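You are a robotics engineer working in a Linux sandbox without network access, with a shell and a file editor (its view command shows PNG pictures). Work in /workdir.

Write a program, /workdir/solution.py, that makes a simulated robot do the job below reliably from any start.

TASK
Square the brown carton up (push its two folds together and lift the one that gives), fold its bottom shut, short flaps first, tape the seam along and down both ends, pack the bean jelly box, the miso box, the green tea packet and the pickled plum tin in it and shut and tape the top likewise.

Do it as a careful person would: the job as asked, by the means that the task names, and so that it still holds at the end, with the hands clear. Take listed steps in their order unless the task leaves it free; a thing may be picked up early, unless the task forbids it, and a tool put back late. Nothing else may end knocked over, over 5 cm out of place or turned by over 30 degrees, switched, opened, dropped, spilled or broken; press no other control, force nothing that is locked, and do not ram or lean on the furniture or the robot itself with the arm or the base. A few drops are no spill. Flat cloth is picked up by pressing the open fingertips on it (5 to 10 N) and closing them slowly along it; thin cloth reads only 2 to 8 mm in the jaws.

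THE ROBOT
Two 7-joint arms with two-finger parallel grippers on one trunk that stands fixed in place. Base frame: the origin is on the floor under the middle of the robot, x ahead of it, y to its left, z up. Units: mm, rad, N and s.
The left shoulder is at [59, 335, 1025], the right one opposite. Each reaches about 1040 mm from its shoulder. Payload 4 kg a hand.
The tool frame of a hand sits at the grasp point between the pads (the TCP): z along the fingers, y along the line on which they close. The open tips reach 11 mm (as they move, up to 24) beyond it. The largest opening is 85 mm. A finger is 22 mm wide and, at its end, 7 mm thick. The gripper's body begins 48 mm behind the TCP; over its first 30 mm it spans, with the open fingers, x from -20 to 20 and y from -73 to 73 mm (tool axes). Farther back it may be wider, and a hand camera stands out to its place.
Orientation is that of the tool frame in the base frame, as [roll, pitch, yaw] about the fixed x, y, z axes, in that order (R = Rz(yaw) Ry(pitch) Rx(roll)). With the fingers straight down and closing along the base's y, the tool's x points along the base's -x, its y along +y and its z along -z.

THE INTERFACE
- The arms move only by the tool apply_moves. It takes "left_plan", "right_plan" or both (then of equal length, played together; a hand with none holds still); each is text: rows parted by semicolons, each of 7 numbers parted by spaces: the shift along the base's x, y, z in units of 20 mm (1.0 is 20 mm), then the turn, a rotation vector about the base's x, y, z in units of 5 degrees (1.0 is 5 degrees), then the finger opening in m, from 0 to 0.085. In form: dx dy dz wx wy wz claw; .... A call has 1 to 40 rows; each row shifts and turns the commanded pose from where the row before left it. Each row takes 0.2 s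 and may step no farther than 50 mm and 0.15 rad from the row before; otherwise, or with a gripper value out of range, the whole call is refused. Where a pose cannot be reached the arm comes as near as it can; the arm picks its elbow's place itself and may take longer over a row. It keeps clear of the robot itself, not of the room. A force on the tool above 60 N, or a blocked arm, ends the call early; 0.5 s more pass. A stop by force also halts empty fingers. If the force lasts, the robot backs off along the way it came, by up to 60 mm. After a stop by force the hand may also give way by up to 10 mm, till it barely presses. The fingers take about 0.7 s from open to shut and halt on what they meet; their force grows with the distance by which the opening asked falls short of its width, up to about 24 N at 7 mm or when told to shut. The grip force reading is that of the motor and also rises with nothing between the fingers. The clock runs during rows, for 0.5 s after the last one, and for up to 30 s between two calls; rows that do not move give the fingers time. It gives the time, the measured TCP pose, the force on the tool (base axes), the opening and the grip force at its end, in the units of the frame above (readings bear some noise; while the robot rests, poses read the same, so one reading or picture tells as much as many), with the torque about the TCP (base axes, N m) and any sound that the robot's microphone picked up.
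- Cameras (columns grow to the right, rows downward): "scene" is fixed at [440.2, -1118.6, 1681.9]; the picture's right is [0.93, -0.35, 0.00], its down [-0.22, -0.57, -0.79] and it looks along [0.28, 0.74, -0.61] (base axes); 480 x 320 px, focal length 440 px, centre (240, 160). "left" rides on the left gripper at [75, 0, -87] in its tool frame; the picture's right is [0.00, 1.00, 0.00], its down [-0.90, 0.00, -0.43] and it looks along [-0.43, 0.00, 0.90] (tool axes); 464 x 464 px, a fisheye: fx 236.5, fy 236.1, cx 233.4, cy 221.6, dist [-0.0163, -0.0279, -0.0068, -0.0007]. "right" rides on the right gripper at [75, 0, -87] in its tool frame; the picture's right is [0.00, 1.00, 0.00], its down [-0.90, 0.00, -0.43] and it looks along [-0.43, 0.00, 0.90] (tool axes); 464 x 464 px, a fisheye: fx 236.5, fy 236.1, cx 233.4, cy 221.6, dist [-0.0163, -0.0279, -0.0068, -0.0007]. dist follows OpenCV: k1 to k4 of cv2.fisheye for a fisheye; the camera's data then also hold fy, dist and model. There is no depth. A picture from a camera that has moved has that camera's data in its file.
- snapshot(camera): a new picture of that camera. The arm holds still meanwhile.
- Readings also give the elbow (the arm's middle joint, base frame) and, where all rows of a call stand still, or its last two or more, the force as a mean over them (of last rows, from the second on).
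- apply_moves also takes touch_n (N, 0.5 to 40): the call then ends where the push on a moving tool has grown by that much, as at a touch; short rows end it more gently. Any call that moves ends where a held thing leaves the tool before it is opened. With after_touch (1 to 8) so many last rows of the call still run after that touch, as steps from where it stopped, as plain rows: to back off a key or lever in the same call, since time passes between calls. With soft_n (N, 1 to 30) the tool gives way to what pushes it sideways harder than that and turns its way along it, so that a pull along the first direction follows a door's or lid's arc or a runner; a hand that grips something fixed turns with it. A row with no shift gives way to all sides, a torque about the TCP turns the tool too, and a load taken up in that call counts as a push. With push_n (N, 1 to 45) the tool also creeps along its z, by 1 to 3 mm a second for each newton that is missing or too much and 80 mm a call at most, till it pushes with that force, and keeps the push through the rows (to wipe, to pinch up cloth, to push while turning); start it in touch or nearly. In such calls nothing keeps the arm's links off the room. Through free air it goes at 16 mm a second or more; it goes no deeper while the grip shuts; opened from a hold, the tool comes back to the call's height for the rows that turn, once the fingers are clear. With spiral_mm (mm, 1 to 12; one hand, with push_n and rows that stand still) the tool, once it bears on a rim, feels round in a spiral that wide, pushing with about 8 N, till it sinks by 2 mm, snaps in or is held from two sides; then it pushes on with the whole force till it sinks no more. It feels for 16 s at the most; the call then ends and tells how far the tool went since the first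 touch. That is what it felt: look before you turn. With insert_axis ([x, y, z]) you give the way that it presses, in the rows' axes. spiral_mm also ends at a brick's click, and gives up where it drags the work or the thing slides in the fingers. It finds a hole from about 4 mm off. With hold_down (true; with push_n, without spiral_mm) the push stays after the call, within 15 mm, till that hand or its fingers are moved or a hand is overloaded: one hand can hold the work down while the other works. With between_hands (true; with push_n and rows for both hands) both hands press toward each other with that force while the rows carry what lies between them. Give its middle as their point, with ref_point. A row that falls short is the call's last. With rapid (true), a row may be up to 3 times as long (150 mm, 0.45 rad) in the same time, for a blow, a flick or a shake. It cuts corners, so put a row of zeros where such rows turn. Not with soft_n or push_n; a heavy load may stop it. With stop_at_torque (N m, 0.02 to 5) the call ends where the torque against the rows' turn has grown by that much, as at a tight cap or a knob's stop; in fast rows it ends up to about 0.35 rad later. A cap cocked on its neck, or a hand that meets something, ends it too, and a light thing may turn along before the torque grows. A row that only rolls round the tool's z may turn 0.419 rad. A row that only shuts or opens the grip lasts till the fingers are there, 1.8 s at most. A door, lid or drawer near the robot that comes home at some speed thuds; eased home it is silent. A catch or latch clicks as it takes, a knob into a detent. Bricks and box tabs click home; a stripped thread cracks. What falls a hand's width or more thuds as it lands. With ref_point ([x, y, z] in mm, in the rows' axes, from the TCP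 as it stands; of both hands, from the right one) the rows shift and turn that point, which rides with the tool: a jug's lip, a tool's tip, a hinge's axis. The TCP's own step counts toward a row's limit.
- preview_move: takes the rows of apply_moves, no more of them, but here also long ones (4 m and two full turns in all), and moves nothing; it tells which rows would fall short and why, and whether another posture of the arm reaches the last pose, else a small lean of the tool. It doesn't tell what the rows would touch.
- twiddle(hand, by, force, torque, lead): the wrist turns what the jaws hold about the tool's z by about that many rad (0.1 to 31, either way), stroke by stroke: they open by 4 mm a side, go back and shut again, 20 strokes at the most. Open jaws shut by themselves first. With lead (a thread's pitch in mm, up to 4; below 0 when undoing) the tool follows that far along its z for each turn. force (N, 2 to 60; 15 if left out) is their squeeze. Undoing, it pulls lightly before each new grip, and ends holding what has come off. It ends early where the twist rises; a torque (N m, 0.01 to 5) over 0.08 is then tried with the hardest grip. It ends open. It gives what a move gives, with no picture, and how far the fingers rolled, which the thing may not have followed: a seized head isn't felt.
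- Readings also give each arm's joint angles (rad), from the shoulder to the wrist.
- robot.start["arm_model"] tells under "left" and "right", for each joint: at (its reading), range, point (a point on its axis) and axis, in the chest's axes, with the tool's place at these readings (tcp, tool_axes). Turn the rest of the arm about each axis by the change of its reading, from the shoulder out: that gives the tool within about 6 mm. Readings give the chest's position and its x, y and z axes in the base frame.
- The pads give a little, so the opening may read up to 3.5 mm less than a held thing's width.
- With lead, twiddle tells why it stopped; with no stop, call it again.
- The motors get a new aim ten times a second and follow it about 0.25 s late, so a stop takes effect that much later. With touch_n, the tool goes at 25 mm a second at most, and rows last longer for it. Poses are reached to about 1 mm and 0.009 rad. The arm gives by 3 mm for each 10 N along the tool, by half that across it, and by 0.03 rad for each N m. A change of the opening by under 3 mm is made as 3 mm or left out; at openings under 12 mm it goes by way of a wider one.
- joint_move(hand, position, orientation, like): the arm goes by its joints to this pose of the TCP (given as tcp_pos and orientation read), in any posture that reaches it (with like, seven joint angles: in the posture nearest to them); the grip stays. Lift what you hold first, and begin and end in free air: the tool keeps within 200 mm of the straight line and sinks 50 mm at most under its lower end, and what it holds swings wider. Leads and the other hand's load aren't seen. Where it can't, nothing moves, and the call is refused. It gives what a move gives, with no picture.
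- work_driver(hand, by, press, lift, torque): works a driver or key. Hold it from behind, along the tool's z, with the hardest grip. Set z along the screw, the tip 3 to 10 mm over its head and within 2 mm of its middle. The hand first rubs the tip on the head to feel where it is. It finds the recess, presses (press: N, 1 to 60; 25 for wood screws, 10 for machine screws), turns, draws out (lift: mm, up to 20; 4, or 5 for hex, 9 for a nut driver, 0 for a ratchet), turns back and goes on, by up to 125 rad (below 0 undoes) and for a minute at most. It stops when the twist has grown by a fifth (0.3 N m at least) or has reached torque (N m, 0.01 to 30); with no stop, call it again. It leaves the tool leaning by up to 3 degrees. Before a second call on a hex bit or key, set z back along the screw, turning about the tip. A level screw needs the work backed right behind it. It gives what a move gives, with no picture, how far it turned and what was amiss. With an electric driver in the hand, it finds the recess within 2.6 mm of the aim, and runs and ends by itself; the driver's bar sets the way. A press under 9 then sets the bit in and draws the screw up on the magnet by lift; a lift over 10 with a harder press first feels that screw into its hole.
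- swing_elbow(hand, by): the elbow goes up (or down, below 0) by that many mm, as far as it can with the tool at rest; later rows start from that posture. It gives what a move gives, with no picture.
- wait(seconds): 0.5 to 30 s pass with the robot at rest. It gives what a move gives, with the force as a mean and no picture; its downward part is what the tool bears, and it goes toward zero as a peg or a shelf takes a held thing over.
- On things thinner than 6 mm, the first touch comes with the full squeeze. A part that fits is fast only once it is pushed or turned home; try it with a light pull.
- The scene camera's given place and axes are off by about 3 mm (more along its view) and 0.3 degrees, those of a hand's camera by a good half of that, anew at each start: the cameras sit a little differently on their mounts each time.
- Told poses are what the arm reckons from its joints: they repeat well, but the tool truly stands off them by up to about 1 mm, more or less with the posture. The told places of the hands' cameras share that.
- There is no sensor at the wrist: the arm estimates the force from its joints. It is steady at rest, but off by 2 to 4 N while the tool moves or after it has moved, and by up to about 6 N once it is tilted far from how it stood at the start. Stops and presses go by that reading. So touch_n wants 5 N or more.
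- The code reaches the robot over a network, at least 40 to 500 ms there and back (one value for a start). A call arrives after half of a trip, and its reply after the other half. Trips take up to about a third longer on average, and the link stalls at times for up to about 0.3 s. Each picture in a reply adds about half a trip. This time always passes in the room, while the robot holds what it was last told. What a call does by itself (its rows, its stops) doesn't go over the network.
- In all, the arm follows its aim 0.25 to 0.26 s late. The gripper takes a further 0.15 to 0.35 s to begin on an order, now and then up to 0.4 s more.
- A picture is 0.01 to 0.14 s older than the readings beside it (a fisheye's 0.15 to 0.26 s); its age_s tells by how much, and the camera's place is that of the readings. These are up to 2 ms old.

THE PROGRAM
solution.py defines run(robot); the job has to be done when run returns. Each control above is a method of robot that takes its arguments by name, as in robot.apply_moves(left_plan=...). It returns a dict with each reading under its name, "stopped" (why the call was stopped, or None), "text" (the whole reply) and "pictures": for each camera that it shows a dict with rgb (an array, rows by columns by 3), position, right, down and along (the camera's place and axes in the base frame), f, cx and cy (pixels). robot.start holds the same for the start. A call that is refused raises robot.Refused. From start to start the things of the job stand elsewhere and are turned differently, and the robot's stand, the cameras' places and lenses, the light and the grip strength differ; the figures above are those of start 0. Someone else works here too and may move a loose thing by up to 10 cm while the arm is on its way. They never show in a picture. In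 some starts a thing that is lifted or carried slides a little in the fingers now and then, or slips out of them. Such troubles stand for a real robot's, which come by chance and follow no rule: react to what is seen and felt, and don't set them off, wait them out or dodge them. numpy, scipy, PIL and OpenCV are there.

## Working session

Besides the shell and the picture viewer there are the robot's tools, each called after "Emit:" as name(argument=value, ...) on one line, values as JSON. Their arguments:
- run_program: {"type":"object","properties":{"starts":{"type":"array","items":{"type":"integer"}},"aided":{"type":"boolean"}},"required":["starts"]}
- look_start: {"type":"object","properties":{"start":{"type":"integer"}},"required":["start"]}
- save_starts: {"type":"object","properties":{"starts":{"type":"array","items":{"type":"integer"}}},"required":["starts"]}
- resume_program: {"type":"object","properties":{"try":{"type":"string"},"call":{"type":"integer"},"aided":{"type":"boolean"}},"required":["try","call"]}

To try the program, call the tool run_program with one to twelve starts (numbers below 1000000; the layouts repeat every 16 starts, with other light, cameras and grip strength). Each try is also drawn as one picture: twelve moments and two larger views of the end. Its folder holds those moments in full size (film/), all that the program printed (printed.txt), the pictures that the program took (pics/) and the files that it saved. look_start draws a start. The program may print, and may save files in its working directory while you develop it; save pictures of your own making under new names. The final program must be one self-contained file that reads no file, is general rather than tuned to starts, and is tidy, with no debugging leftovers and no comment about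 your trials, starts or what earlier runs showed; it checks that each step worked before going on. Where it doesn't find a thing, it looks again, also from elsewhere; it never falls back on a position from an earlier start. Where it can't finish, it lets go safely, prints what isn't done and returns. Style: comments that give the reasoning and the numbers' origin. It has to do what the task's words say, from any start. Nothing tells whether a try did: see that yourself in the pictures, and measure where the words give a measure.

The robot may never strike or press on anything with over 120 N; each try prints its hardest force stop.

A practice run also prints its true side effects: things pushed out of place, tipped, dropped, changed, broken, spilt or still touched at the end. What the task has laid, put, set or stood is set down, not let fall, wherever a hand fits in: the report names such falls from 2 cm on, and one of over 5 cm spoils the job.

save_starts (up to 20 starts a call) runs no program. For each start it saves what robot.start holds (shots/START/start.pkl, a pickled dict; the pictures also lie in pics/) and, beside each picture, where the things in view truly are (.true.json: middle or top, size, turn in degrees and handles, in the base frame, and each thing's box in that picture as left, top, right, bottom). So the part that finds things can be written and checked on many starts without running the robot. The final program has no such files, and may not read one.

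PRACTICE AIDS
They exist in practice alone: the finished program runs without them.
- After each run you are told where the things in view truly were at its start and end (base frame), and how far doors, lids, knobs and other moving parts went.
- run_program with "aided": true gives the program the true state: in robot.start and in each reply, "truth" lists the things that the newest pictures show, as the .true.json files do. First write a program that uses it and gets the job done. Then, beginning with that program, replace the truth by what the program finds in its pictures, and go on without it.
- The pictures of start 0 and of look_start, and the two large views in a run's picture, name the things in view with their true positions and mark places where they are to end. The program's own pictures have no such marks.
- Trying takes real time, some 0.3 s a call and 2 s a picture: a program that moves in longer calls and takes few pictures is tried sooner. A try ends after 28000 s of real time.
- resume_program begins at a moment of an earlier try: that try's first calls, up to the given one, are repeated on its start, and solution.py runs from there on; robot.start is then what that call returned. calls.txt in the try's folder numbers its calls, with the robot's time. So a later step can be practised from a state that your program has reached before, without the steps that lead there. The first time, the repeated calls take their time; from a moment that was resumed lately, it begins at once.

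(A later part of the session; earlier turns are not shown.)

Emit:
run_program(starts=[9,125,112,122,300,301,302,307,308,309,312,315], aided=true)

```text
start 9: the program ran to its end; ended at 339 s after 118 calls; force stops 0; side effects: carton back bottom is still touched; picture: runs/059_start9/film.png
truly, at the start (base frame, mm): brown carton middle [674.0, -137.0, 742.0], turned -85.0 degrees; bean jelly box middle [731.0, 135.0, 758.0], turned -89.0 degrees; brown carton inside top [629.0, -141.0, 818.0], turned -85.0 degrees; miso box middle [652.0, 174.0, 764.0], turned -89.0 degrees; green tea packet middle [570.0, 172.0, 762.0], turned -89.0 degrees; pickled plum tin middle [611.0, 77.0, 765.0], turned -89.0 degrees; brown carton front bottom flap middle [585.0, -145.0, 742.0], turned to 0.0 degrees (shut 90.0, open 0.0); brown carton left bottom flap middle [586.0, -110.0, 748.0], turned to 0.0 degrees (shut 90.0, open 0.0); brown carton back bottom flap middle [598.0, -295.0, 751.0], turned to 0.0 degrees (shut 90.0, open 0.0); green tray middle [649.0, 134.0, 747.0], turned -89.0 degrees; brown carton left wall middle [671.0, -103.0, 748.0], turned to 2.0 degrees (shut 90.0, open 0.0); brown carton back wall middle [687.0, -287.0, 751.0], turned to 178.0 degrees (shut 90.0, open 0.0); brown carton left top flap middle [755.0, -95.0, 748.0], turned to 0.0 degrees (shut 90.0, open 0.0); brown carton front top flap middle [762.0, -130.0, 742.0], turned to 0.0 degrees (shut 90.0, open 0.0); brown carton back top flap middle [775.0, -279.0, 751.0], turned to 0.0 degrees (shut 90.0, open 0.0); red tape gun middle [699.0, -475.0, 769.0], turned -22.0 degrees
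truly, at the end (base frame, mm): brown carton middle [543.0, -198.0, 867.0], turned -46.0 degrees; bean jelly box middle [731.0, 135.0, 758.0], turned -89.0 degrees; miso box middle [652.0, 174.0, 764.0], turned -89.0 degrees; green tea packet middle [570.0, 172.0, 762.0], turned -89.0 degrees; pickled plum tin middle [611.0, 77.0, 765.0], turned -89.0 degrees; brown carton back bottom flap middle [630.0, -122.0, 919.0], turned to 90.3 degrees (shut 90.0, open 0.0); brown carton left bottom flap middle [548.0, -94.0, 913.0], turned to 90.0 degrees (shut 90.0, open 0.0); brown carton front bottom flap middle [542.0, -197.0, 956.0], turned to -0.1 degrees (shut 90.0, open 0.0); brown carton back wall middle [658.0, -96.0, 868.0], turned to 92.6 degrees (shut 90.0, open 0.0); brown carton left wall middle [523.0, -66.0, 866.0], turned to 87.4 degrees (shut 90.0, open 0.0); brown carton right bottom flap middle [652.0, -199.0, 916.0], turned to 90.0 degrees (shut 90.0, open 0.0); brown carton back top flap middle [659.0, -97.0, 779.0], turned to 0.5 degrees (shut 90.0, open 0.0); brown carton left top flap middle [525.0, -67.0, 781.0], turned to -0.0 degrees (shut 90.0, open 0.0); brown carton right wall middle [678.0, -228.0, 870.0], turned to 87.4 degrees (shut 90.0, open 0.0); brown carton front top flap middle [546.0, -198.0, 779.0], turned to 2.1 degrees (shut 90.0, open 0.0); brown carton right top flap middle [679.0, -229.0, 785.0], turned to -0.0 degrees (shut 90.0, open 0.0)
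truly, parts that move: brown carton front bottom flap turns from 90 (shut) to 0 (open) degrees: 0 at the start, -0.1 to 0.5 on the way, -0.1 at the end; brown carton left bottom flap turns from 90 (shut) to 0 (open) degrees: 0 at the start, -0.1 to 115.2 on the way, 90 at the end; brown carton back bottom flap turns from 90 (shut) to 0 (open) degrees: 0 at the start, 0 to 90.5 on the way, 90.3 at the end; brown carton left wall turns from 90 (shut) to 0 (open) degrees: 2 at the start, 2 to 135 on the way, 87.4 at the end; brown carton back wall turns from 90 (shut) to 0 (open) degrees: 178 at the start, 45 to 178 on the way, 92.6 at the end; brown carton left top flap turns from 90 (shut) to 0 (open) degrees: 0 at the start, 0 to 0 on the way, -0 at the end; brown carton front top flap turns from 90 (shut) to 0 (open) degrees: 0 at the start, -0.1 to 2.2 on the way, 2.1 at the end; brown carton back top flap turns from 90 (shut) to 0 (open) degrees: 0 at the start, 0 to 2.1 on the way, 0.5 at the end

start 125: the program ran to its end; ended at 241 s after 77 calls; force stops 0; side effects: carton front bottom is still touched; picture: runs/059_start125/film.png
truly, at the start (base frame, mm): brown carton middle [626.0, 336.0, 742.0], turned -45.0 degrees; bean jelly box middle [489.0, 560.0, 758.0], turned -45.0 degrees; brown carton inside top [594.0, 304.0, 818.0], turned -45.0 degrees; miso box middle [406.0, 533.0, 764.0], turned -45.0 degrees; green tea packet middle [348.0, 475.0, 762.0], turned -45.0 degrees; pickled plum tin middle [443.0, 434.0, 765.0], turned -45.0 degrees; green tray middle [431.0, 502.0, 747.0], turned -45.0 degrees; tea towel middle [539.0, 727.0, 757.0], its own corners [[476.0, 845.0, 741.0], [522.0, 759.0, 741.0], [527.0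, 585.0, 741.0], [652.0, 761.0, 741.0]], 30% lying open; brown carton left top flap middle [661.0, 421.0, 748.0], turned to 0.0 degrees (shut 90.0, open 0.0); brown carton left wall middle [601.0, 361.0, 748.0], turned to 2.0 degrees (shut 90.0, open 0.0); brown carton front top flap middle [689.0, 399.0, 742.0], turned to 0.0 degrees (shut 90.0, open 0.0); brown carton left bottom flap middle [541.0, 301.0, 748.0], turned to 0.0 degrees (shut 90.0, open 0.0); brown carton front bottom flap middle [563.0, 273.0, 742.0], turned to 0.0 degrees (shut 90.0, open 0.0)
truly, at the end (base frame, mm): brown carton middle [582.0, 152.0, 866.0], turned -30.0 degrees; bean jelly box middle [489.0, 560.0, 758.0], turned -45.0 degrees; brown carton inside top [620.0, 219.0, 911.0], turned -30.0 degrees; miso box middle [406.0, 533.0, 764.0], turned -45.0 degrees; green tea packet middle [348.0, 475.0, 762.0], turned -45.0 degrees; pickled plum tin middle [443.0, 434.0, 765.0], turned -45.0 degrees; brown carton right bottom flap middle [687.0, 182.0, 913.0], turned to 90.0 degrees (shut 90.0, open 0.0); brown carton front bottom flap middle [601.0, 185.0, 917.0], turned to 90.3 degrees (shut 90.0, open 0.0); brown carton back bottom flap middle [662.0, 283.0, 955.0], turned to 0.0 degrees (shut 90.0, open 0.0); brown carton right wall middle [719.0, 162.0, 866.0], turned to 88.2 degrees (shut 90.0, open 0.0); brown carton left bottom flap middle [558.0, 253.0, 913.0], turned to 90.0 degrees (shut 90.0, open 0.0); brown carton back wall middle [662.0, 283.0, 866.0], turned to 91.8 degrees (shut 90.0, open 0.0); brown carton right top flap middle [719.0, 162.0, 781.0], turned to 0.0 degrees (shut 90.0, open 0.0); brown carton front top flap middle [583.0, 153.0, 778.0], turned to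 1.6 degrees (shut 90.0, open 0.0); brown carton back top flap middle [661.0, 282.0, 778.0], turned to 2.6 degrees (shut 90.0, open 0.0); brown carton left top flap middle [525.0, 273.0, 782.0], turned to -0.0 degrees (shut 90.0, open 0.0)
truly, parts that move: brown carton left top flap turns from 90 (shut) to 0 (open) degrees: 0 at the start, 0 to 0 on the way, -0 at the end; brown carton left wall turns from 90 (shut) to 0 (open) degrees: 2 at the start, 2 to 135 on the way, 88.2 at the end; brown carton front top flap turns from 90 (shut) to 0 (open) degrees: 0 at the start, -0.1 to 1.7 on the way, 1.6 at the end; brown carton left bottom flap turns from 90 (shut) to 0 (open) degrees: 0 at the start, 0 to 116.7 on the way, 90 at the end; brown carton front bottom flap turns from 90 (shut) to 0 (open) degrees: 0 at the start, 0 to 90.5 on the way, 90.3 at the end; brown carton right bottom flap turns from 90 (shut) to 0 (open) degrees: -0 at the start, -0 to 115.9 on the way, 90 at the end; brown carton back bottom flap turns from 90 (shut) to 0 (open) degrees: 0 at the start, 0 to 0 on the way, 0 at the end; brown carton back wall turns from 90 (shut) to 0 (open) degrees: 178 at the start, 45 to 178 on the way, 91.8 at the end

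start 112: the program ran to its end; ended at 287 s after 110 calls; force stops 0; side effects: carton back bottom is still touched; picture: runs/059_start112/film.png
truly, at the start (base frame, mm): bean jelly box middle [735.0, 153.0, 758.0], turned -95.0 degrees; brown carton inside top [680.0, -75.0, 818.0], turned -108.0 degrees; miso box middle [661.0, 199.0, 764.0], turned -95.0 degrees; green tea packet middle [580.0, 206.0, 762.0], turned -95.0 degrees; pickled plum tin middle [609.0, 107.0, 765.0], turned -95.0 degrees; brown carton back bottom flap middle [592.0, -204.0, 751.0], turned to 0.0 degrees (shut 90.0, open 0.0); brown carton back wall middle [677.0, -231.0, 751.0], turned to 178.0 degrees (shut 90.0, open 0.0); brown carton front bottom flap middle [638.0, -61.0, 742.0], turned to 0.0 degrees (shut 90.0, open 0.0); brown carton left bottom flap middle [652.0, -29.0, 748.0], turned to 0.0 degrees (shut 90.0, open 0.0); green tray middle [654.0, 160.0, 747.0], turned -95.0 degrees; brown carton left wall middle [733.0, -55.0, 748.0], turned to 2.0 degrees (shut 90.0, open 0.0); brown carton back top flap middle [761.0, -258.0, 751.0], turned to 0.0 degrees (shut 90.0, open 0.0); brown carton front top flap middle [807.0, -116.0, 742.0], turned to 0.0 degrees (shut 90.0, open 0.0); brown carton left top flap middle [814.0, -81.0, 748.0], turned to 0.0 degrees (shut 90.0, open 0.0); red tape gun middle [709.0, -487.0, 769.0], turned 15.0 degrees
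truly, at the end (base frame, mm): brown carton middle [561.0, -166.0, 866.0], turned -41.0 degrees; bean jelly box middle [735.0, 153.0, 758.0], turned -95.0 degrees; brown carton inside top [612.0, -108.0, 911.0], turned -41.0 degrees; miso box middle [661.0, 199.0, 764.0], turned -95.0 degrees; green tea packet middle [580.0, 206.0, 762.0], turned -95.0 degrees; pickled plum tin middle [609.0, 107.0, 765.0], turned -95.0 degrees; brown carton left bottom flap middle [558.0, -62.0, 913.0], turned to 90.0 degrees (shut 90.0, open 0.0); brown carton back bottom flap middle [641.0, -83.0, 917.0], turned to 90.3 degrees (shut 90.0, open 0.0); brown carton front bottom flap middle [561.0, -166.0, 955.0], turned to -0.0 degrees (shut 90.0, open 0.0); brown carton left wall middle [530.0, -36.0, 866.0], turned to 88.0 degrees (shut 90.0, open 0.0); brown carton back wall middle [666.0, -54.0, 866.0], turned to 92.0 degrees (shut 90.0, open 0.0); brown carton right bottom flap middle [670.0, -158.0, 913.0], turned to 90.0 degrees (shut 90.0, open 0.0); brown carton left top flap middle [530.0, -36.0, 781.0], turned to -0.0 degrees (shut 90.0, open 0.0); brown carton back top flap middle [664.0, -57.0, 778.0], turned to 5.3 degrees (shut 90.0, open 0.0); brown carton right wall middle [698.0, -184.0, 866.0], turned to 88.0 degrees (shut 90.0, open 0.0); brown carton front top flap middle [560.0, -167.0, 778.0], turned to -1.4 degrees (shut 90.0, open 0.0)
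truly, parts that move: brown carton back bottom flap turns from 90 (shut) to 0 (open) degrees: 0 at the start, 0 to 90.5 on the way, 90.3 at the end; brown carton back wall turns from 90 (shut) to 0 (open) degrees: 178 at the start, 45 to 178 on the way, 92 at the end; brown carton front bottom flap turns from 90 (shut) to 0 (open) degrees: 0 at the start, -0.1 to 0.1 on the way, -0 at the end; brown carton left bottom flap turns from 90 (shut) to 0 (open) degrees: 0 at the start, -0.1 to 115.9 on the way, 90 at the end; brown carton left wall turns from 90 (shut) to 0 (open) degrees: 2 at the start, 2 to 135 on the way, 88 at the end; brown carton back top flap turns from 90 (shut) to 0 (open) degrees: 0 at the start, 0 to 5.3 on the way, 5.3 at the end; brown carton front top flap turns from 90 (shut) to 0 (open) degrees: 0 at the start, -1.4 to 0.5 on the way, -1.4 at the end; brown carton left top flap turns from 90 (shut) to 0 (open) degrees: 0 at the start, 0 to 0 on the way, -0 at the end

start 122: the program ran to its end; ended at 330 s after 99 calls; force stops 0; side effects: carton front bottom is still touched; picture: runs/059_start122/film.png
truly, at the start (base frame, mm): brown carton middle [540.0, 355.0, 742.0], turned -28.0 degrees; bean jelly box middle [436.0, 598.0, 758.0], turned -46.0 degrees; brown carton inside top [520.0, 316.0, 818.0], turned -28.0 degrees; miso box middle [352.0, 573.0, 764.0], turned -46.0 degrees; green tea packet middle [293.0, 516.0, 762.0], turned -46.0 degrees; pickled plum tin middle [388.0, 473.0, 765.0], turned -46.0 degrees; green tray middle [377.0, 541.0, 747.0], turned -46.0 degrees; brown carton left top flap middle [549.0, 447.0, 748.0], turned to 0.0 degrees (shut 90.0, open 0.0); tea towel middle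 [504.0, 763.0, 757.0], its own corners [[440.0, 880.0, 741.0], [486.0, 795.0, 741.0], [492.0, 620.0, 741.0], [616.0, 796.0, 741.0]], 30% lying open; brown carton front top flap middle [582.0, 434.0, 742.0], turned to 0.0 degrees (shut 90.0, open 0.0); brown carton left wall middle [509.0, 372.0, 748.0], turned to 2.0 degrees (shut 90.0, open 0.0); brown carton left bottom flap middle [470.0, 297.0, 748.0], turned to 0.0 degrees (shut 90.0, open 0.0); brown carton front bottom flap middle [499.0, 277.0, 742.0], turned to 0.0 degrees (shut 90.0, open 0.0); brown carton back bottom flap middle [631.0, 207.0, 751.0], turned to 0.0 degrees (shut 90.0, open 0.0); brown carton back top flap middle [714.0, 364.0, 751.0], turned to 0.0 degrees (shut 90.0, open 0.0); brown carton right bottom flap middle [664.0, 194.0, 744.0], turned to -0.0 degrees (shut 90.0, open 0.0)
truly, at the end (base frame, mm): brown carton middle [569.0, 162.0, 866.0], turned -29.0 degrees; bean jelly box middle [436.0, 598.0, 758.0], turned -46.0 degrees; brown carton inside top [606.0, 229.0, 911.0], turned -29.0 degrees; miso box middle [352.0, 573.0, 764.0], turned -46.0 degrees; green tea packet middle [293.0, 516.0, 762.0], turned -46.0 degrees; pickled plum tin middle [388.0, 473.0, 765.0], turned -46.0 degrees; brown carton right bottom flap middle [674.0, 193.0, 913.0], turned to 90.0 degrees (shut 90.0, open 0.0); brown carton front bottom flap middle [588.0, 195.0, 917.0], turned to 90.3 degrees (shut 90.0, open 0.0); brown carton right wall middle [707.0, 173.0, 866.0], turned to 87.5 degrees (shut 90.0, open 0.0); brown carton back bottom flap middle [649.0, 293.0, 955.0], turned to -0.0 degrees (shut 90.0, open 0.0); brown carton left bottom flap middle [544.0, 262.0, 913.0], turned to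 90.0 degrees (shut 90.0, open 0.0); brown carton back wall middle [649.0, 293.0, 866.0], turned to 92.5 degrees (shut 90.0, open 0.0); brown carton right top flap middle [707.0, 173.0, 781.0], turned to 0.0 degrees (shut 90.0, open 0.0); brown carton left wall middle [512.0, 282.0, 866.0], turned to 87.5 degrees (shut 90.0, open 0.0); brown carton front top flap middle [569.0, 163.0, 778.0], turned to 1.3 degrees (shut 90.0, open 0.0); brown carton back top flap middle [649.0, 292.0, 778.0], turned to 1.5 degrees (shut 90.0, open 0.0)
truly, parts that move: brown carton left top flap turns from 90 (shut) to 0 (open) degrees: 0 at the start, 0 to 0 on the way, -0 at the end; brown carton front top flap turns from 90 (shut) to 0 (open) degrees: 0 at the start, 0 to 1.9 on the way, 1.3 at the end; brown carton left wall turns from 90 (shut) to 0 (open) degrees: 2 at the start, 2 to 135 on the way, 87.5 at the end; brown carton left bottom flap turns from 90 (shut) to 0 (open) degrees: 0 at the start, 0 to 116.7 on the way, 90 at the end; brown carton front bottom flap turns from 90 (shut) to 0 (open) degrees: 0 at the start, -0.5 to 90.5 on the way, 90.3 at the end; brown carton back bottom flap turns from 90 (shut) to 0 (open) degrees: 0 at the start, 0 to 0 on the way, -0 at the end; brown carton back top flap turns from 90 (shut) to 0 (open) degrees: 0 at the start, 0 to 1.8 on the way, 1.5 at the end; brown carton right bottom flap turns from 90 (shut) to 0 (open) degrees: -0 at the start, -0 to 116.2 on the way, 90 at the end

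start 300: the program ran to its end; ended at 422 s after 163 calls; force stops 0; side effects: carton front bottom is still touched; picture: runs/059_start300/film.png
truly, at the start (base frame, mm): bean jelly box middle [600.0, -434.0, 758.0], turned -138.0 degrees; brown carton inside top [362.0, -600.0, 818.0], turned -161.0 degrees; miso box middle [578.0, -349.0, 764.0], turned -138.0 degrees; green tea packet middle [523.0, -288.0, 762.0], turned -138.0 degrees; pickled plum tin middle [477.0, -380.0, 765.0], turned -138.0 degrees; brown carton left wall middle [410.0, -630.0, 748.0], turned to 2.0 degrees (shut 90.0, open 0.0); brown carton left bottom flap middle [382.0, -550.0, 748.0], turned to 0.0 degrees (shut 90.0, open 0.0); brown carton left top flap middle [438.0, -710.0, 748.0], turned to 0.0 degrees (shut 90.0, open 0.0); brown carton front bottom flap middle [347.0, -558.0, 742.0], turned to 0.0 degrees (shut 90.0, open 0.0); brown carton front top flap middle [406.0, -726.0, 742.0], turned to 0.0 degrees (shut 90.0, open 0.0); green tray middle [545.0, -373.0, 747.0], turned -138.0 degrees; brown carton back wall middle [235.0, -691.0, 751.0], turned to 178.0 degrees (shut 90.0, open 0.0); brown carton back bottom flap middle [206.0, -607.0, 751.0], turned to 0.0 degrees (shut 90.0, open 0.0); tea towel middle [763.0, -504.0, 757.0], its own corners [[880.0, -440.0, 741.0], [794.0, -486.0, 741.0], [620.0, -492.0, 741.0], [796.0, -617.0, 741.0]], 30% lying open; brown carton back top flap middle [264.0, -775.0, 751.0], turned to 0.0 degrees (shut 90.0, open 0.0); brown carton right bottom flap middle [174.0, -622.0, 744.0], turned to -0.0 degrees (shut 90.0, open 0.0)
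truly, at the end (base frame, mm): brown carton middle [349.0, -473.0, 866.0], turned 164.0 degrees; bean jelly box middle [600.0, -434.0, 758.0], turned -138.0 degrees; brown carton inside top [328.0, -546.0, 911.0], turned 164.0 degrees; miso box middle [578.0, -349.0, 764.0], turned -138.0 degrees; green tea packet middle [523.0, -288.0, 762.0], turned -138.0 degrees; pickled plum tin middle [477.0, -380.0, 765.0], turned -138.0 degrees; brown carton right bottom flap middle [254.0, -527.0, 913.0], turned to 89.7 degrees (shut 90.0, open 0.0); brown carton front bottom flap middle [338.0, -509.0, 917.0], turned to 90.0 degrees (shut 90.0, open 0.0); brown carton back bottom flap middle [302.0, -619.0, 955.0], turned to 0.1 degrees (shut 90.0, open 0.0); brown carton right wall middle [218.0, -515.0, 866.0], turned to 88.1 degrees (shut 90.0, open 0.0); brown carton left bottom flap middle [396.0, -565.0, 913.0], turned to 89.7 degrees (shut 90.0, open 0.0); brown carton back wall middle [302.0, -619.0, 866.0], turned to 91.9 degrees (shut 90.0, open 0.0); brown carton right top flap middle [218.0, -515.0, 781.0], turned to -0.1 degrees (shut 90.0, open 0.0); brown carton left wall middle [433.0, -577.0, 866.0], turned to 88.1 degrees (shut 90.0, open 0.0); brown carton front top flap middle [349.0, -473.0, 778.0], turned to 0.6 degrees (shut 90.0, open 0.0); brown carton back top flap middle [302.0, -618.0, 778.0], turned to 2.2 degrees (shut 90.0, open 0.0)
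truly, parts that move: brown carton left wall turns from 90 (shut) to 0 (open) degrees: 2 at the start, 2 to 135.1 on the way, 88.1 at the end; brown carton left bottom flap turns from 90 (shut) to 0 (open) degrees: 0 at the start, 0 to 118.2 on the way, 89.7 at the end; brown carton left top flap turns from 90 (shut) to 0 (open) degrees: 0 at the start, 0 to 0 on the way, -0 at the end; brown carton front bottom flap turns from 90 (shut) to 0 (open) degrees: 0 at the start, 0 to 90.5 on the way, 90 at the end; brown carton front top flap turns from 90 (shut) to 0 (open) degrees: 0 at the start, 0 to 1.5 on the way, 0.6 at the end; brown carton back wall turns from 90 (shut) to 0 (open) degrees: 178 at the start, 45 to 178 on the way, 91.9 at the end; brown carton back bottom flap turns from 90 (shut) to 0 (open) degrees: 0 at the start, 0 to 0.1 on the way, 0.1 at the end; brown carton back top flap turns from 90 (shut) to 0 (open) degrees: 0 at the start, 0 to 2.2 on the way, 2.2 at the end

start 301: the program ran to its end; ended at 309 s after 89 calls; force stops 0; side effects: carton front bottom is still touched; picture: runs/059_start301/film.png
truly, at the start (base frame, mm): brown carton middle [626.0, 336.0, 742.0], turned -45.0 degrees; bean jelly box middle [489.0, 560.0, 758.0], turned -45.0 degrees; brown carton inside top [594.0, 304.0, 818.0], turned -45.0 degrees; miso box middle [406.0, 533.0, 764.0], turned -45.0 degrees; green tea packet middle [348.0, 475.0, 762.0], turned -45.0 degrees; pickled plum tin middle [443.0, 434.0, 765.0], turned -45.0 degrees; green tray middle [431.0, 502.0, 747.0], turned -45.0 degrees; tea towel middle [539.0, 727.0, 757.0], its own corners [[476.0, 845.0, 741.0], [522.0, 759.0, 741.0], [527.0, 585.0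, 741.0], [652.0, 761.0, 741.0]], 30% lying open; brown carton left wall middle [601.0, 361.0, 748.0], turned to 2.0 degrees (shut 90.0, open 0.0); brown carton left top flap middle [661.0, 421.0, 748.0], turned to 0.0 degrees (shut 90.0, open 0.0); brown carton left bottom flap middle [541.0, 301.0, 748.0], turned to 0.0 degrees (shut 90.0, open 0.0)
truly, at the end (base frame, mm): brown carton middle [576.0, 156.0, 866.0], turned -31.0 degrees; bean jelly box middle [489.0, 560.0, 758.0], turned -45.0 degrees; brown carton inside top [615.0, 222.0, 911.0], turned -31.0 degrees; miso box middle [406.0, 533.0, 764.0], turned -45.0 degrees; green tea packet middle [348.0, 475.0, 762.0], turned -45.0 degrees; pickled plum tin middle [443.0, 434.0, 765.0], turned -45.0 degrees; brown carton right bottom flap middle [681.0, 184.0, 913.0], turned to 90.0 degrees (shut 90.0, open 0.0); brown carton front bottom flap middle [595.0, 189.0, 917.0], turned to 90.3 degrees (shut 90.0, open 0.0); brown carton right wall middle [713.0, 164.0, 866.0], turned to 88.5 degrees (shut 90.0, open 0.0); brown carton back bottom flap middle [657.0, 286.0, 955.0], turned to 0.0 degrees (shut 90.0, open 0.0); brown carton left bottom flap middle [553.0, 258.0, 913.0], turned to 90.0 degrees (shut 90.0, open 0.0); brown carton back wall middle [657.0, 286.0, 866.0], turned to 91.5 degrees (shut 90.0, open 0.0); brown carton right top flap middle [713.0, 164.0, 781.0], turned to 0.0 degrees (shut 90.0, open 0.0); brown carton front top flap middle [576.0, 156.0, 778.0], turned to 0.8 degrees (shut 90.0, open 0.0); brown carton back top flap middle [657.0, 285.0, 778.0], turned to 1.8 degrees (shut 90.0, open 0.0); red tape gun middle [922.0, 88.0, 769.0], turned 45.0 degrees
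truly, parts that move: brown carton left wall turns from 90 (shut) to 0 (open) degrees: 2 at the start, 2 to 135 on the way, 88.5 at the end; brown carton left top flap turns from 90 (shut) to 0 (open) degrees: 0 at the start, 0 to 0 on the way, -0 at the end; brown carton left bottom flap turns from 90 (shut) to 0 (open) degrees: 0 at the start, -0.4 to 116.2 on the way, 90 at the end; brown carton front bottom flap turns from 90 (shut) to 0 (open) degrees: 0 at the start, 0 to 90.6 on the way, 90.3 at the end; brown carton front top flap turns from 90 (shut) to 0 (open) degrees: 0 at the start, 0 to 1.2 on the way, 0.8 at the end; brown carton right bottom flap turns from 90 (shut) to 0 (open) degrees: -0 at the start, -0.1 to 107.6 on the way, 90 at the end; brown carton back bottom flap turns from 90 (shut) to 0 (open) degrees: 0 at the start, 0 to 0 on the way, 0 at the end; brown carton back wall turns from 90 (shut) to 0 (open) degrees: 178 at the start, 45 to 178 on the way, 91.5 at the end

start 302: the program ran to its end; ended at 319 s after 123 calls; force stops 0; side effects: carton back bottom is still touched; picture: runs/059_start302/film.png
truly, at the start (base frame, mm): bean jelly box middle [737.0, 140.0, 758.0], turned -94.0 degrees; brown carton inside top [639.0, -112.0, 818.0], turned -93.0 degrees; miso box middle [662.0, 185.0, 764.0], turned -94.0 degrees; green tea packet middle [580.0, 191.0, 762.0], turned -94.0 degrees; pickled plum tin middle [612.0, 92.0, 765.0], turned -94.0 degrees; green tray middle [655.0, 146.0, 747.0], turned -94.0 degrees; brown carton back bottom flap middle [588.0, -260.0, 751.0], turned to 0.0 degrees (shut 90.0, open 0.0); brown carton front bottom flap middle [595.0, -110.0, 742.0], turned to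 0.0 degrees (shut 90.0, open 0.0); brown carton left bottom flap middle [601.0, -75.0, 748.0], turned to 0.0 degrees (shut 90.0, open 0.0); brown carton right bottom flap middle [590.0, -295.0, 744.0], turned to -0.0 degrees (shut 90.0, open 0.0); brown carton back wall middle [676.0, -264.0, 751.0], turned to 178.0 degrees (shut 90.0, open 0.0); brown carton left wall middle [686.0, -79.0, 748.0], turned to 2.0 degrees (shut 90.0, open 0.0); brown carton back top flap middle [765.0, -269.0, 751.0], turned to 0.0 degrees (shut 90.0, open 0.0); brown carton front top flap middle [773.0, -119.0, 742.0], turned to 0.0 degrees (shut 90.0, open 0.0); brown carton left top flap middle [770.0, -84.0, 748.0], turned to 0.0 degrees (shut 90.0, open 0.0); red tape gun middle [716.0, -436.0, 769.0], turned -3.0 degrees
truly, at the end (base frame, mm): brown carton middle [554.0, -184.0, 867.0], turned -43.0 degrees; bean jelly box middle [737.0, 140.0, 758.0], turned -94.0 degrees; miso box middle [662.0, 185.0, 764.0], turned -94.0 degrees; green tea packet middle [580.0, 191.0, 762.0], turned -94.0 degrees; pickled plum tin middle [612.0, 92.0, 765.0], turned -94.0 degrees; brown carton left bottom flap middle [554.0, -80.0, 913.0], turned to 90.0 degrees (shut 90.0, open 0.0); brown carton back bottom flap middle [637.0, -104.0, 918.0], turned to 90.3 degrees (shut 90.0, open 0.0); brown carton front bottom flap middle [553.0, -183.0, 956.0], turned to 0.0 degrees (shut 90.0, open 0.0); brown carton back wall middle [664.0, -77.0, 868.0], turned to 92.6 degrees (shut 90.0, open 0.0); brown carton left wall middle [528.0, -53.0, 866.0], turned to 87.4 degrees (shut 90.0, open 0.0); brown carton right bottom flap middle [663.0, -179.0, 916.0], turned to 90.0 degrees (shut 90.0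, open 0.0); brown carton back top flap middle [665.0, -78.0, 779.0], turned to 0.7 degrees (shut 90.0, open 0.0); brown carton left top flap middle [529.0, -54.0, 781.0], turned to -0.0 degrees (shut 90.0, open 0.0); brown carton right wall middle [690.0, -207.0, 869.0], turned to 87.4 degrees (shut 90.0, open 0.0); brown carton front top flap middle [556.0, -184.0, 779.0], turned to 1.5 degrees (shut 90.0, open 0.0); brown carton right top flap middle [691.0, -208.0, 785.0], turned to -0.0 degrees (shut 90.0, open 0.0)
truly, parts that move: brown carton back bottom flap turns from 90 (shut) to 0 (open) degrees: 0 at the start, -0.3 to 90.5 on the way, 90.3 at the end; brown carton front bottom flap turns from 90 (shut) to 0 (open) degrees: 0 at the start, 0 to 0.2 on the way, 0 at the end; brown carton left bottom flap turns from 90 (shut) to 0 (open) degrees: 0 at the start, 0 to 117.2 on the way, 90 at the end; brown carton right bottom flap turns from 90 (shut) to 0 (open) degrees: -0 at the start, -0 to 115.3 on the way, 90 at the end; brown carton back wall turns from 90 (shut) to 0 (open) degrees: 178 at the start, 45 to 178 on the way, 92.6 at the end; brown carton left wall turns from 90 (shut) to 0 (open) degrees: 2 at the start, 2 to 135 on the way, 87.4 at the end; brown carton back top flap turns from 90 (shut) to 0 (open) degrees: 0 at the start, 0 to 1.2 on the way, 0.7 at the end; brown carton front top flap turns from 90 (shut) to 0 (open) degrees: 0 at the start, 0 to 1.5 on the way, 1.5 at the end

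start 307: the program ran to its end; ended at 315 s after 107 calls; force stops 0; side effects: none; picture: runs/059_start307/film.png
truly, at the start (base frame, mm): bean jelly box middle [642.0, -309.0, 758.0], turned -26.0 degrees; brown carton inside top [391.0, -584.0, 818.0], turned -150.0 degrees; miso box middle [572.0, -361.0, 764.0], turned -26.0 degrees; green tea packet middle [535.0, -435.0, 762.0], turned -26.0 degrees; pickled plum tin middle [638.0, -443.0, 765.0], turned -26.0 degrees; brown carton left wall middle [444.0, -604.0, 748.0], turned to 2.0 degrees (shut 90.0, open 0.0); brown carton left bottom flap middle [401.0, -531.0, 748.0], turned to 0.0 degrees (shut 90.0, open 0.0); brown carton front bottom flap middle [369.0, -545.0, 742.0], turned to 0.0 degrees (shut 90.0, open 0.0); brown carton left top flap middle [487.0, -678.0, 748.0], turned to 0.0 degrees (shut 90.0, open 0.0); brown carton front top flap middle [459.0, -699.0, 742.0], turned to 0.0 degrees (shut 90.0, open 0.0); brown carton back wall middle [284.0, -698.0, 751.0], turned to 178.0 degrees (shut 90.0, open 0.0); brown carton back bottom flap middle [240.0, -621.0, 751.0], turned to 0.0 degrees (shut 90.0, open 0.0); brown carton back top flap middle [329.0, -775.0, 751.0], turned to 0.0 degrees (shut 90.0, open 0.0); brown carton right wall middle [254.0, -716.0, 744.0], turned to 2.0 degrees (shut 90.0, open 0.0); brown carton right bottom flap middle [211.0, -642.0, 744.0], turned to -0.0 degrees (shut 90.0, open 0.0); brown carton right top flap middle [297.0, -789.0, 744.0], turned to -0.0 degrees (shut 90.0, open 0.0)
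truly, at the end (base frame, mm): brown carton middle [337.0, -557.0, 866.0], turned 152.0 degrees; bean jelly box middle [642.0, -309.0, 758.0], turned -26.0 degrees; brown carton inside top [301.0, -625.0, 911.0], turned 152.0 degrees; miso box middle [572.0, -361.0, 764.0], turned -26.0 degrees; green tea packet middle [535.0, -435.0, 762.0], turned -26.0 degrees; pickled plum tin middle [638.0, -443.0, 765.0], turned -26.0 degrees; brown carton right bottom flap middle [230.0, -588.0, 932.0], turned to 60.1 degrees (shut 90.0, open 0.0); brown carton front bottom flap middle [337.0, -557.0, 955.0], turned to -0.0 degrees (shut 90.0, open 0.0); brown carton back bottom flap middle [262.0, -691.0, 955.0], turned to 0.0 degrees (shut 90.0, open 0.0); brown carton right wall middle [201.0, -572.0, 866.0], turned to 88.9 degrees (shut 90.0, open 0.0); brown carton left bottom flap middle [367.0, -659.0, 927.0], turned to 69.2 degrees (shut 90.0, open 0.0); brown carton back wall middle [262.0, -691.0, 866.0], turned to 91.1 degrees (shut 90.0, open 0.0); brown carton right top flap middle [201.0, -572.0, 782.0], turned to -0.1 degrees (shut 90.0, open 0.0); brown carton left wall middle [398.0, -677.0, 866.0], turned to 88.9 degrees (shut 90.0, open 0.0); brown carton front top flap middle [336.0, -557.0, 778.0], turned to 0.6 degrees (shut 90.0, open 0.0); brown carton back top flap middle [263.0, -691.0, 778.0], turned to 0.8 degrees (shut 90.0, open 0.0)
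truly, parts that move: brown carton left wall turns from 90 (shut) to 0 (open) degrees: 2 at the start, 2 to 135.1 on the way, 88.9 at the end; brown carton left bottom flap turns from 90 (shut) to 0 (open) degrees: 0 at the start, 0 to 116.6 on the way, 69.2 at the end; brown carton front bottom flap turns from 90 (shut) to 0 (open) degrees: 0 at the start, 0 to 0.2 on the way, -0 at the end; brown carton left top flap turns from 90 (shut) to 0 (open) degrees: 0 at the start, 0 to 0 on the way, -0 at the end; brown carton front top flap turns from 90 (shut) to 0 (open) degrees: 0 at the start, 0 to 0.7 on the way, 0.6 at the end; brown carton back wall turns from 90 (shut) to 0 (open) degrees: 178 at the start, 45 to 178 on the way, 91.1 at the end; brown carton back bottom flap turns from 90 (shut) to 0 (open) degrees: 0 at the start, 0 to 0 on the way, 0 at the end; brown carton back top flap turns from 90 (shut) to 0 (open) degrees: 0 at the start, 0 to 0.8 on the way, 0.8 at the end

start 308: the program ran to its end; ended at 293 s after 104 calls; force stops 0; side effects: carton back bottom is still touched; picture: runs/059_start308/film.png
truly, at the start (base frame, mm): brown carton middle [657.0, -30.0, 742.0], turned -94.0 degrees; bean jelly box middle [741.0, 260.0, 758.0], turned -91.0 degrees; brown carton inside top [613.0, -27.0, 818.0], turned -94.0 degrees; miso box middle [663.0, 301.0, 764.0], turned -91.0 degrees; green tea packet middle [581.0, 302.0, 762.0], turned -91.0 degrees; pickled plum tin middle [618.0, 206.0, 765.0], turned -91.0 degrees; brown carton back bottom flap middle [558.0, -173.0, 751.0], turned to 0.0 degrees (shut 90.0, open 0.0); brown carton front bottom flap middle [569.0, -23.0, 742.0], turned to 0.0 degrees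 (shut 90.0, open 0.0); green tray middle [659.0, 261.0, 747.0], turned -91.0 degrees; brown carton left bottom flap middle [575.0, 11.0, 748.0], turned to 0.0 degrees (shut 90.0, open 0.0); brown carton back wall middle [647.0, -179.0, 751.0], turned to 178.0 degrees (shut 90.0, open 0.0); brown carton left wall middle [660.0, 5.0, 748.0], turned to 2.0 degrees (shut 90.0, open 0.0); brown carton back top flap middle [735.0, -186.0, 751.0], turned to 0.0 degrees (shut 90.0, open 0.0)
truly, at the end (base frame, mm): brown carton middle [566.0, -70.0, 868.0], turned -30.0 degrees; bean jelly box middle [741.0, 260.0, 758.0], turned -91.0 degrees; brown carton inside top [603.0, -3.0, 913.0], turned -30.0 degrees; miso box middle [663.0, 301.0, 764.0], turned -91.0 degrees; green tea packet middle [581.0, 302.0, 762.0], turned -91.0 degrees; pickled plum tin middle [618.0, 206.0, 765.0], turned -91.0 degrees; brown carton back bottom flap middle [628.0, 28.0, 919.0], turned to 90.3 degrees (shut 90.0, open 0.0); brown carton left bottom flap middle [541.0, 31.0, 913.0], turned to 90.0 degrees (shut 90.0, open 0.0); brown carton front bottom flap middle [565.0, -69.0, 957.0], turned to 0.2 degrees (shut 90.0, open 0.0); brown carton back wall middle [648.0, 61.0, 868.0], turned to 92.6 degrees (shut 90.0, open 0.0); brown carton left wall middle [510.0, 51.0, 866.0], turned to 87.4 degrees (shut 90.0, open 0.0); brown carton right bottom flap middle [671.0, -39.0, 916.0], turned to 90.0 degrees (shut 90.0, open 0.0); brown carton back top flap middle [649.0, 59.0, 780.0], turned to 1.2 degrees (shut 90.0, open 0.0); brown carton left top flap middle [511.0, 50.0, 781.0], turned to -0.0 degrees (shut 90.0, open 0.0); brown carton front top flap middle [568.0, -70.0, 779.0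], turned to 1.0 degrees (shut 90.0, open 0.0); green tray middle [659.0, 261.0, 747.0], turned -91.0 degrees
truly, parts that move: brown carton back bottom flap turns from 90 (shut) to 0 (open) degrees: 0 at the start, 0 to 90.5 on the way, 90.3 at the end; brown carton front bottom flap turns from 90 (shut) to 0 (open) degrees: 0 at the start, 0 to 0.2 on the way, 0.2 at the end; brown carton left bottom flap turns from 90 (shut) to 0 (open) degrees: 0 at the start, 0 to 117.5 on the way, 90 at the end; brown carton back wall turns from 90 (shut) to 0 (open) degrees: 178 at the start, 45 to 178 on the way, 92.6 at the end; brown carton left wall turns from 90 (shut) to 0 (open) degrees: 2 at the start, 2 to 135 on the way, 87.4 at the end; brown carton back top flap turns from 90 (shut) to 0 (open) degrees: 0 at the start, 0 to 1.7 on the way, 1.2 at the end; brown carton left top flap turns from 90 (shut) to 0 (open) degrees: 0 at the start, 0 to 0 on the way, -0 at the end; brown carton right wall turns from 90 (shut) to 0 (open) degrees: 2 at the start, 2 to 135 on the way, 88.2 at the end

start 309: the program ran to its end; ended at 322 s after 110 calls; force stops 0; side effects: carton back bottom is still touched; picture: runs/059_start309/film.png
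truly, at the start (base frame, mm): bean jelly box middle [723.0, 153.0, 758.0], turned -90.0 degrees; brown carton inside top [642.0, -86.0, 818.0], turned -82.0 degrees; miso box middle [646.0, 194.0, 764.0], turned -90.0 degrees; green tea packet middle [564.0, 195.0, 762.0], turned -90.0 degrees; pickled plum tin middle [601.0, 98.0, 765.0], turned -90.0 degrees; brown carton back bottom flap middle [619.0, -241.0, 751.0], turned to 0.0 degrees (shut 90.0, open 0.0); brown carton front bottom flap middle [598.0, -92.0, 742.0], turned to 0.0 degrees (shut 90.0, open 0.0); brown carton left bottom flap middle [597.0, -57.0, 748.0], turned to 0.0 degrees (shut 90.0, open 0.0); brown carton back wall middle [707.0, -229.0, 751.0], turned to 178.0 degrees (shut 90.0, open 0.0); brown carton right wall middle [712.0, -264.0, 744.0], turned to 2.0 degrees (shut 90.0, open 0.0); brown carton left wall middle [681.0, -46.0, 748.0], turned to 2.0 degrees (shut 90.0, open 0.0); green tray middle [641.0, 154.0, 747.0], turned -90.0 degrees; brown carton back top flap middle [795.0, -217.0, 751.0], turned to 0.0 degrees (shut 90.0, open 0.0); brown carton front top flap middle [774.0, -68.0, 742.0], turned to 0.0 degrees (shut 90.0, open 0.0); brown carton left top flap middle [766.0, -34.0, 748.0], turned to 0.0 degrees (shut 90.0, open 0.0); red tape gun middle [723.0, -473.0, 769.0], turned -13.0 degrees
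truly, at the end (base frame, mm): brown carton middle [571.0, -177.0, 866.0], turned -44.0 degrees; bean jelly box middle [723.0, 153.0, 758.0], turned -90.0 degrees; brown carton inside top [624.0, -121.0, 911.0], turned -44.0 degrees; miso box middle [646.0, 194.0, 764.0], turned -90.0 degrees; green tea packet middle [564.0, 195.0, 762.0], turned -90.0 degrees; pickled plum tin middle [601.0, 98.0, 765.0], turned -90.0 degrees; brown carton left bottom flap middle [570.0, -69.0, 913.0], turned to 90.0 degrees (shut 90.0, open 0.0); brown carton back bottom flap middle [649.0, -91.0, 917.0], turned to 90.3 degrees (shut 90.0, open 0.0); brown carton front bottom flap middle [571.0, -177.0, 955.0], turned to -0.1 degrees (shut 90.0, open 0.0); brown carton back wall middle [675.0, -64.0, 866.0], turned to 88.9 degrees (shut 90.0, open 0.0); brown carton left wall middle [542.0, -43.0, 866.0], turned to 91.1 degrees (shut 90.0, open 0.0); brown carton right bottom flap middle [676.0, -172.0, 913.0], turned to 90.0 degrees (shut 90.0, open 0.0); brown carton back top flap middle [675.0, -64.0, 778.0], turned to 0.9 degrees (shut 90.0, open 0.0); brown carton right wall middle [704.0, -197.0, 867.0], turned to 91.1 degrees (shut 90.0, open 0.0); brown carton left top flap middle [542.0, -43.0, 781.0], turned to 0.3 degrees (shut 90.0, open 0.0); brown carton front top flap middle [572.0, -176.0, 778.0], turned to 1.9 degrees (shut 90.0, open 0.0)
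truly, parts that move: brown carton back bottom flap turns from 90 (shut) to 0 (open) degrees: 0 at the start, -1.5 to 90.6 on the way, 90.3 at the end; brown carton front bottom flap turns from 90 (shut) to 0 (open) degrees: 0 at the start, -0.2 to 0.2 on the way, -0.1 at the end; brown carton left bottom flap turns from 90 (shut) to 0 (open) degrees: 0 at the start, 0 to 116.9 on the way, 90 at the end; brown carton back wall turns from 90 (shut) to 0 (open) degrees: 178 at the start, 45 to 178 on the way, 88.9 at the end; brown carton right wall turns from 90 (shut) to 0 (open) degrees: 2 at the start, 2 to 135 on the way, 91.1 at the end; brown carton left wall turns from 90 (shut) to 0 (open) degrees: 2 at the start, 2 to 135 on the way, 91.1 at the end; brown carton back top flap turns from 90 (shut) to 0 (open) degrees: 0 at the start, 0 to 2.5 on the way, 0.9 at the end; brown carton front top flap turns from 90 (shut) to 0 (open) degrees: 0 at the start, -0.2 to 1.9 on the way, 1.9 at the end

start 312: the program ran to its end; ended at 395 s after 150 calls; force stops 0; side effects: none; picture: runs/059_start312/film.png
truly, at the start (base frame, mm): bean jelly box middle [666.0, -284.0, 758.0], turned -57.0 degrees; brown carton inside top [398.0, -538.0, 818.0], turned -159.0 degrees; miso box middle [579.0, -293.0, 764.0], turned -57.0 degrees; green tea packet middle [510.0, -338.0, 762.0], turned -57.0 degrees; pickled plum tin middle [594.0, -398.0, 765.0], turned -57.0 degrees; brown carton left wall middle [447.0, -567.0, 748.0], turned to 2.0 degrees (shut 90.0, open 0.0); brown carton left bottom flap middle [416.0, -488.0, 748.0], turned to 0.0 degrees (shut 90.0, open 0.0); brown carton left top flap middle [478.0, -646.0, 748.0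], turned to 0.0 degrees (shut 90.0, open 0.0); brown carton front bottom flap middle [382.0, -497.0, 742.0], turned to 0.0 degrees (shut 90.0, open 0.0); brown carton front top flap middle [447.0, -663.0, 742.0], turned to 0.0 degrees (shut 90.0, open 0.0); brown carton back wall middle [275.0, -635.0, 751.0], turned to 178.0 degrees (shut 90.0, open 0.0); brown carton back bottom flap middle [242.0, -552.0, 751.0], turned to 0.0 degrees (shut 90.0, open 0.0); brown carton back top flap middle [307.0, -717.0, 751.0], turned to 0.0 degrees (shut 90.0, open 0.0); green tray middle [598.0, -329.0, 747.0], turned -57.0 degrees; brown carton right bottom flap middle [211.0, -569.0, 744.0], turned to -0.0 degrees (shut 90.0, open 0.0); tea towel middle [763.0, -504.0, 757.0], its own corners [[880.0, -440.0, 741.0], [794.0, -486.0, 741.0], [620.0, -492.0, 741.0], [796.0, -617.0, 741.0]], 30% lying open
truly, at the end (base frame, mm): brown carton middle [324.0, -447.0, 742.0], turned -135.0 degrees; bean jelly box middle [666.0, -284.0, 758.0], turned -57.0 degrees; brown carton inside top [292.0, -416.0, 818.0], turned -135.0 degrees; miso box middle [579.0, -293.0, 764.0], turned -57.0 degrees; green tea packet middle [510.0, -338.0, 762.0], turned -57.0 degrees; pickled plum tin middle [594.0, -398.0, 765.0], turned -57.0 degrees; brown carton left wall middle [349.0, -422.0, 748.0], turned to 2.0 degrees (shut 90.0, open 0.0); brown carton back wall middle [218.0, -553.0, 751.0], turned to 178.0 degrees (shut 90.0, open 0.0); brown carton left bottom flap middle [288.0, -362.0, 748.0], turned to 0.0 degrees (shut 90.0, open 0.0); brown carton right bottom flap middle [133.0, -518.0, 744.0], turned to -0.0 degrees (shut 90.0, open 0.0); brown carton left top flap middle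 [409.0, -482.0, 748.0], turned to 0.0 degrees (shut 90.0, open 0.0); brown carton back top flap middle [281.0, -616.0, 751.0], turned to 0.5 degrees (shut 90.0, open 0.0); brown carton back bottom flap middle [155.0, -491.0, 751.0], turned to 0.0 degrees (shut 90.0, open 0.0); brown carton front bottom flap middle [261.0, -384.0, 742.0], turned to 0.1 degrees (shut 90.0, open 0.0); brown carton front top flap middle [387.0, -510.0, 742.0], turned to -0.0 degrees (shut 90.0, open 0.0); green tray middle [598.0, -329.0, 747.0], turned -57.0 degrees
truly, parts that move: brown carton left wall turns from 90 (shut) to 0 (open) degrees: 2 at the start, 2 to 2 on the way, 2 at the end; brown carton left bottom flap turns from 90 (shut) to 0 (open) degrees: 0 at the start, 0 to 0 on the way, 0 at the end; brown carton left top flap turns from 90 (shut) to 0 (open) degrees: 0 at the start, 0 to 0 on the way, 0 at the end; brown carton front bottom flap turns from 90 (shut) to 0 (open) degrees: 0 at the start, 0 to 0.1 on the way, 0.1 at the end; brown carton front top flap turns from 90 (shut) to 0 (open) degrees: 0 at the start, 0 to 0 on the way, -0 at the end; brown carton back wall turns from 90 (shut) to 0 (open) degrees: 178 at the start, 178 to 178 on the way, 178 at the end; brown carton back bottom flap turns from 90 (shut) to 0 (open) degrees: 0 at the start, 0 to 0 on the way, 0 at the end; brown carton back top flap turns from 90 (shut) to 0 (open) degrees: 0 at the start, 0 to 0.5 on the way, 0.5 at the end

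start 315: the program ran to its end; ended at 370 s after 95 calls; force stops 0; side effects: carton is still touched; picture: runs/059_start315/film.png
truly, at the start (base frame, mm): brown carton middle [640.0, 409.0, 742.0], turned -53.0 degrees; bean jelly box middle [482.0, 620.0, 758.0], turned -47.0 degrees; brown carton inside top [604.0, 382.0, 818.0], turned -53.0 degrees; miso box middle [397.0, 596.0, 764.0], turned -47.0 degrees; green tea packet middle [337.0, 540.0, 762.0], turned -47.0 degrees; pickled plum tin middle [431.0, 496.0, 765.0], turned -47.0 degrees; green tray middle [422.0, 564.0, 747.0], turned -47.0 degrees; brown carton left wall middle [619.0, 437.0, 748.0], turned to 2.0 degrees (shut 90.0, open 0.0); brown carton left bottom flap middle [551.0, 386.0, 748.0], turned to 0.0 degrees (shut 90.0, open 0.0); tea towel middle [539.0, 798.0, 757.0], its own corners [[476.0, 915.0, 741.0], [522.0, 830.0, 741.0], [527.0, 655.0, 741.0], [652.0, 831.0, 741.0]], 30% lying open; brown carton left top flap middle [687.0, 488.0, 748.0], turned to 0.0 degrees (shut 90.0, open 0.0); brown carton front bottom flap middle [569.0, 355.0, 742.0], turned to 0.0 degrees (shut 90.0, open 0.0); brown carton front top flap middle [711.0, 462.0, 742.0], turned to 0.0 degrees (shut 90.0, open 0.0); brown carton back bottom flap middle [659.0, 235.0, 751.0], turned to 0.0 degrees (shut 90.0, open 0.0)
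truly, at the end (base frame, mm): brown carton middle [660.0, 207.0, 866.0], turned -9.0 degrees; bean jelly box middle [482.0, 620.0, 758.0], turned -47.0 degrees; brown carton inside top [671.0, 283.0, 911.0], turned -9.0 degrees; miso box middle [397.0, 596.0, 764.0], turned -47.0 degrees; green tea packet middle [337.0, 540.0, 762.0], turned -47.0 degrees; pickled plum tin middle [431.0, 496.0, 765.0], turned -47.0 degrees; brown carton front bottom flap middle [660.0, 208.0, 955.0], turned to 1.2 degrees (shut 90.0, open 0.0); brown carton right bottom flap middle [751.0, 272.0, 931.0], turned to 62.8 degrees (shut 90.0, open 0.0); brown carton left bottom flap middle [600.0, 293.0, 924.0], turned to 73.6 degrees (shut 90.0, open 0.0); brown carton back bottom flap middle [689.0, 358.0, 955.0], turned to 0.0 degrees (shut 90.0, open 0.0); brown carton right wall middle [785.0, 266.0, 866.0], turned to 87.6 degrees (shut 90.0, open 0.0); brown carton front top flap middle [660.0, 208.0, 778.0], turned to 0.5 degrees (shut 90.0, open 0.0); brown carton right top flap middle [785.0, 265.0, 782.0], turned to 0.0 degrees (shut 90.0, open 0.0); brown carton back wall middle [689.0, 358.0, 866.0], turned to 92.4 degrees (shut 90.0, open 0.0); brown carton back top flap middle [689.0, 357.0, 778.0], turned to 1.5 degrees (shut 90.0, open 0.0); red tape gun middle [900.0, 147.0, 769.0], turned 35.0 degrees
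truly, parts that move: brown carton left wall turns from 90 (shut) to 0 (open) degrees: 2 at the start, 2 to 135 on the way, 87.6 at the end; brown carton left bottom flap turns from 90 (shut) to 0 (open) degrees: 0 at the start, 0 to 116 on the way, 73.6 at the end; brown carton left top flap turns from 90 (shut) to 0 (open) degrees: 0 at the start, 0 to 0 on the way, -0 at the end; brown carton front bottom flap turns from 90 (shut) to 0 (open) degrees: 0 at the start, 0 to 1.5 on the way, 1.2 at the end; brown carton front top flap turns from 90 (shut) to 0 (open) degrees: 0 at the start, 0 to 1 on the way, 0.5 at the end; brown carton back bottom flap turns from 90 (shut) to 0 (open) degrees: 0 at the start, 0 to 0 on the way, 0 at the end; brown carton back wall turns from 90 (shut) to 0 (open) degrees: 178 at the start, 45 to 178 on the way, 92.4 at the end; brown carton back top flap turns from 90 (shut) to 0 (open) degrees: 0 at the start, 0 to 3.4 on the way, 1.5 at the end
```

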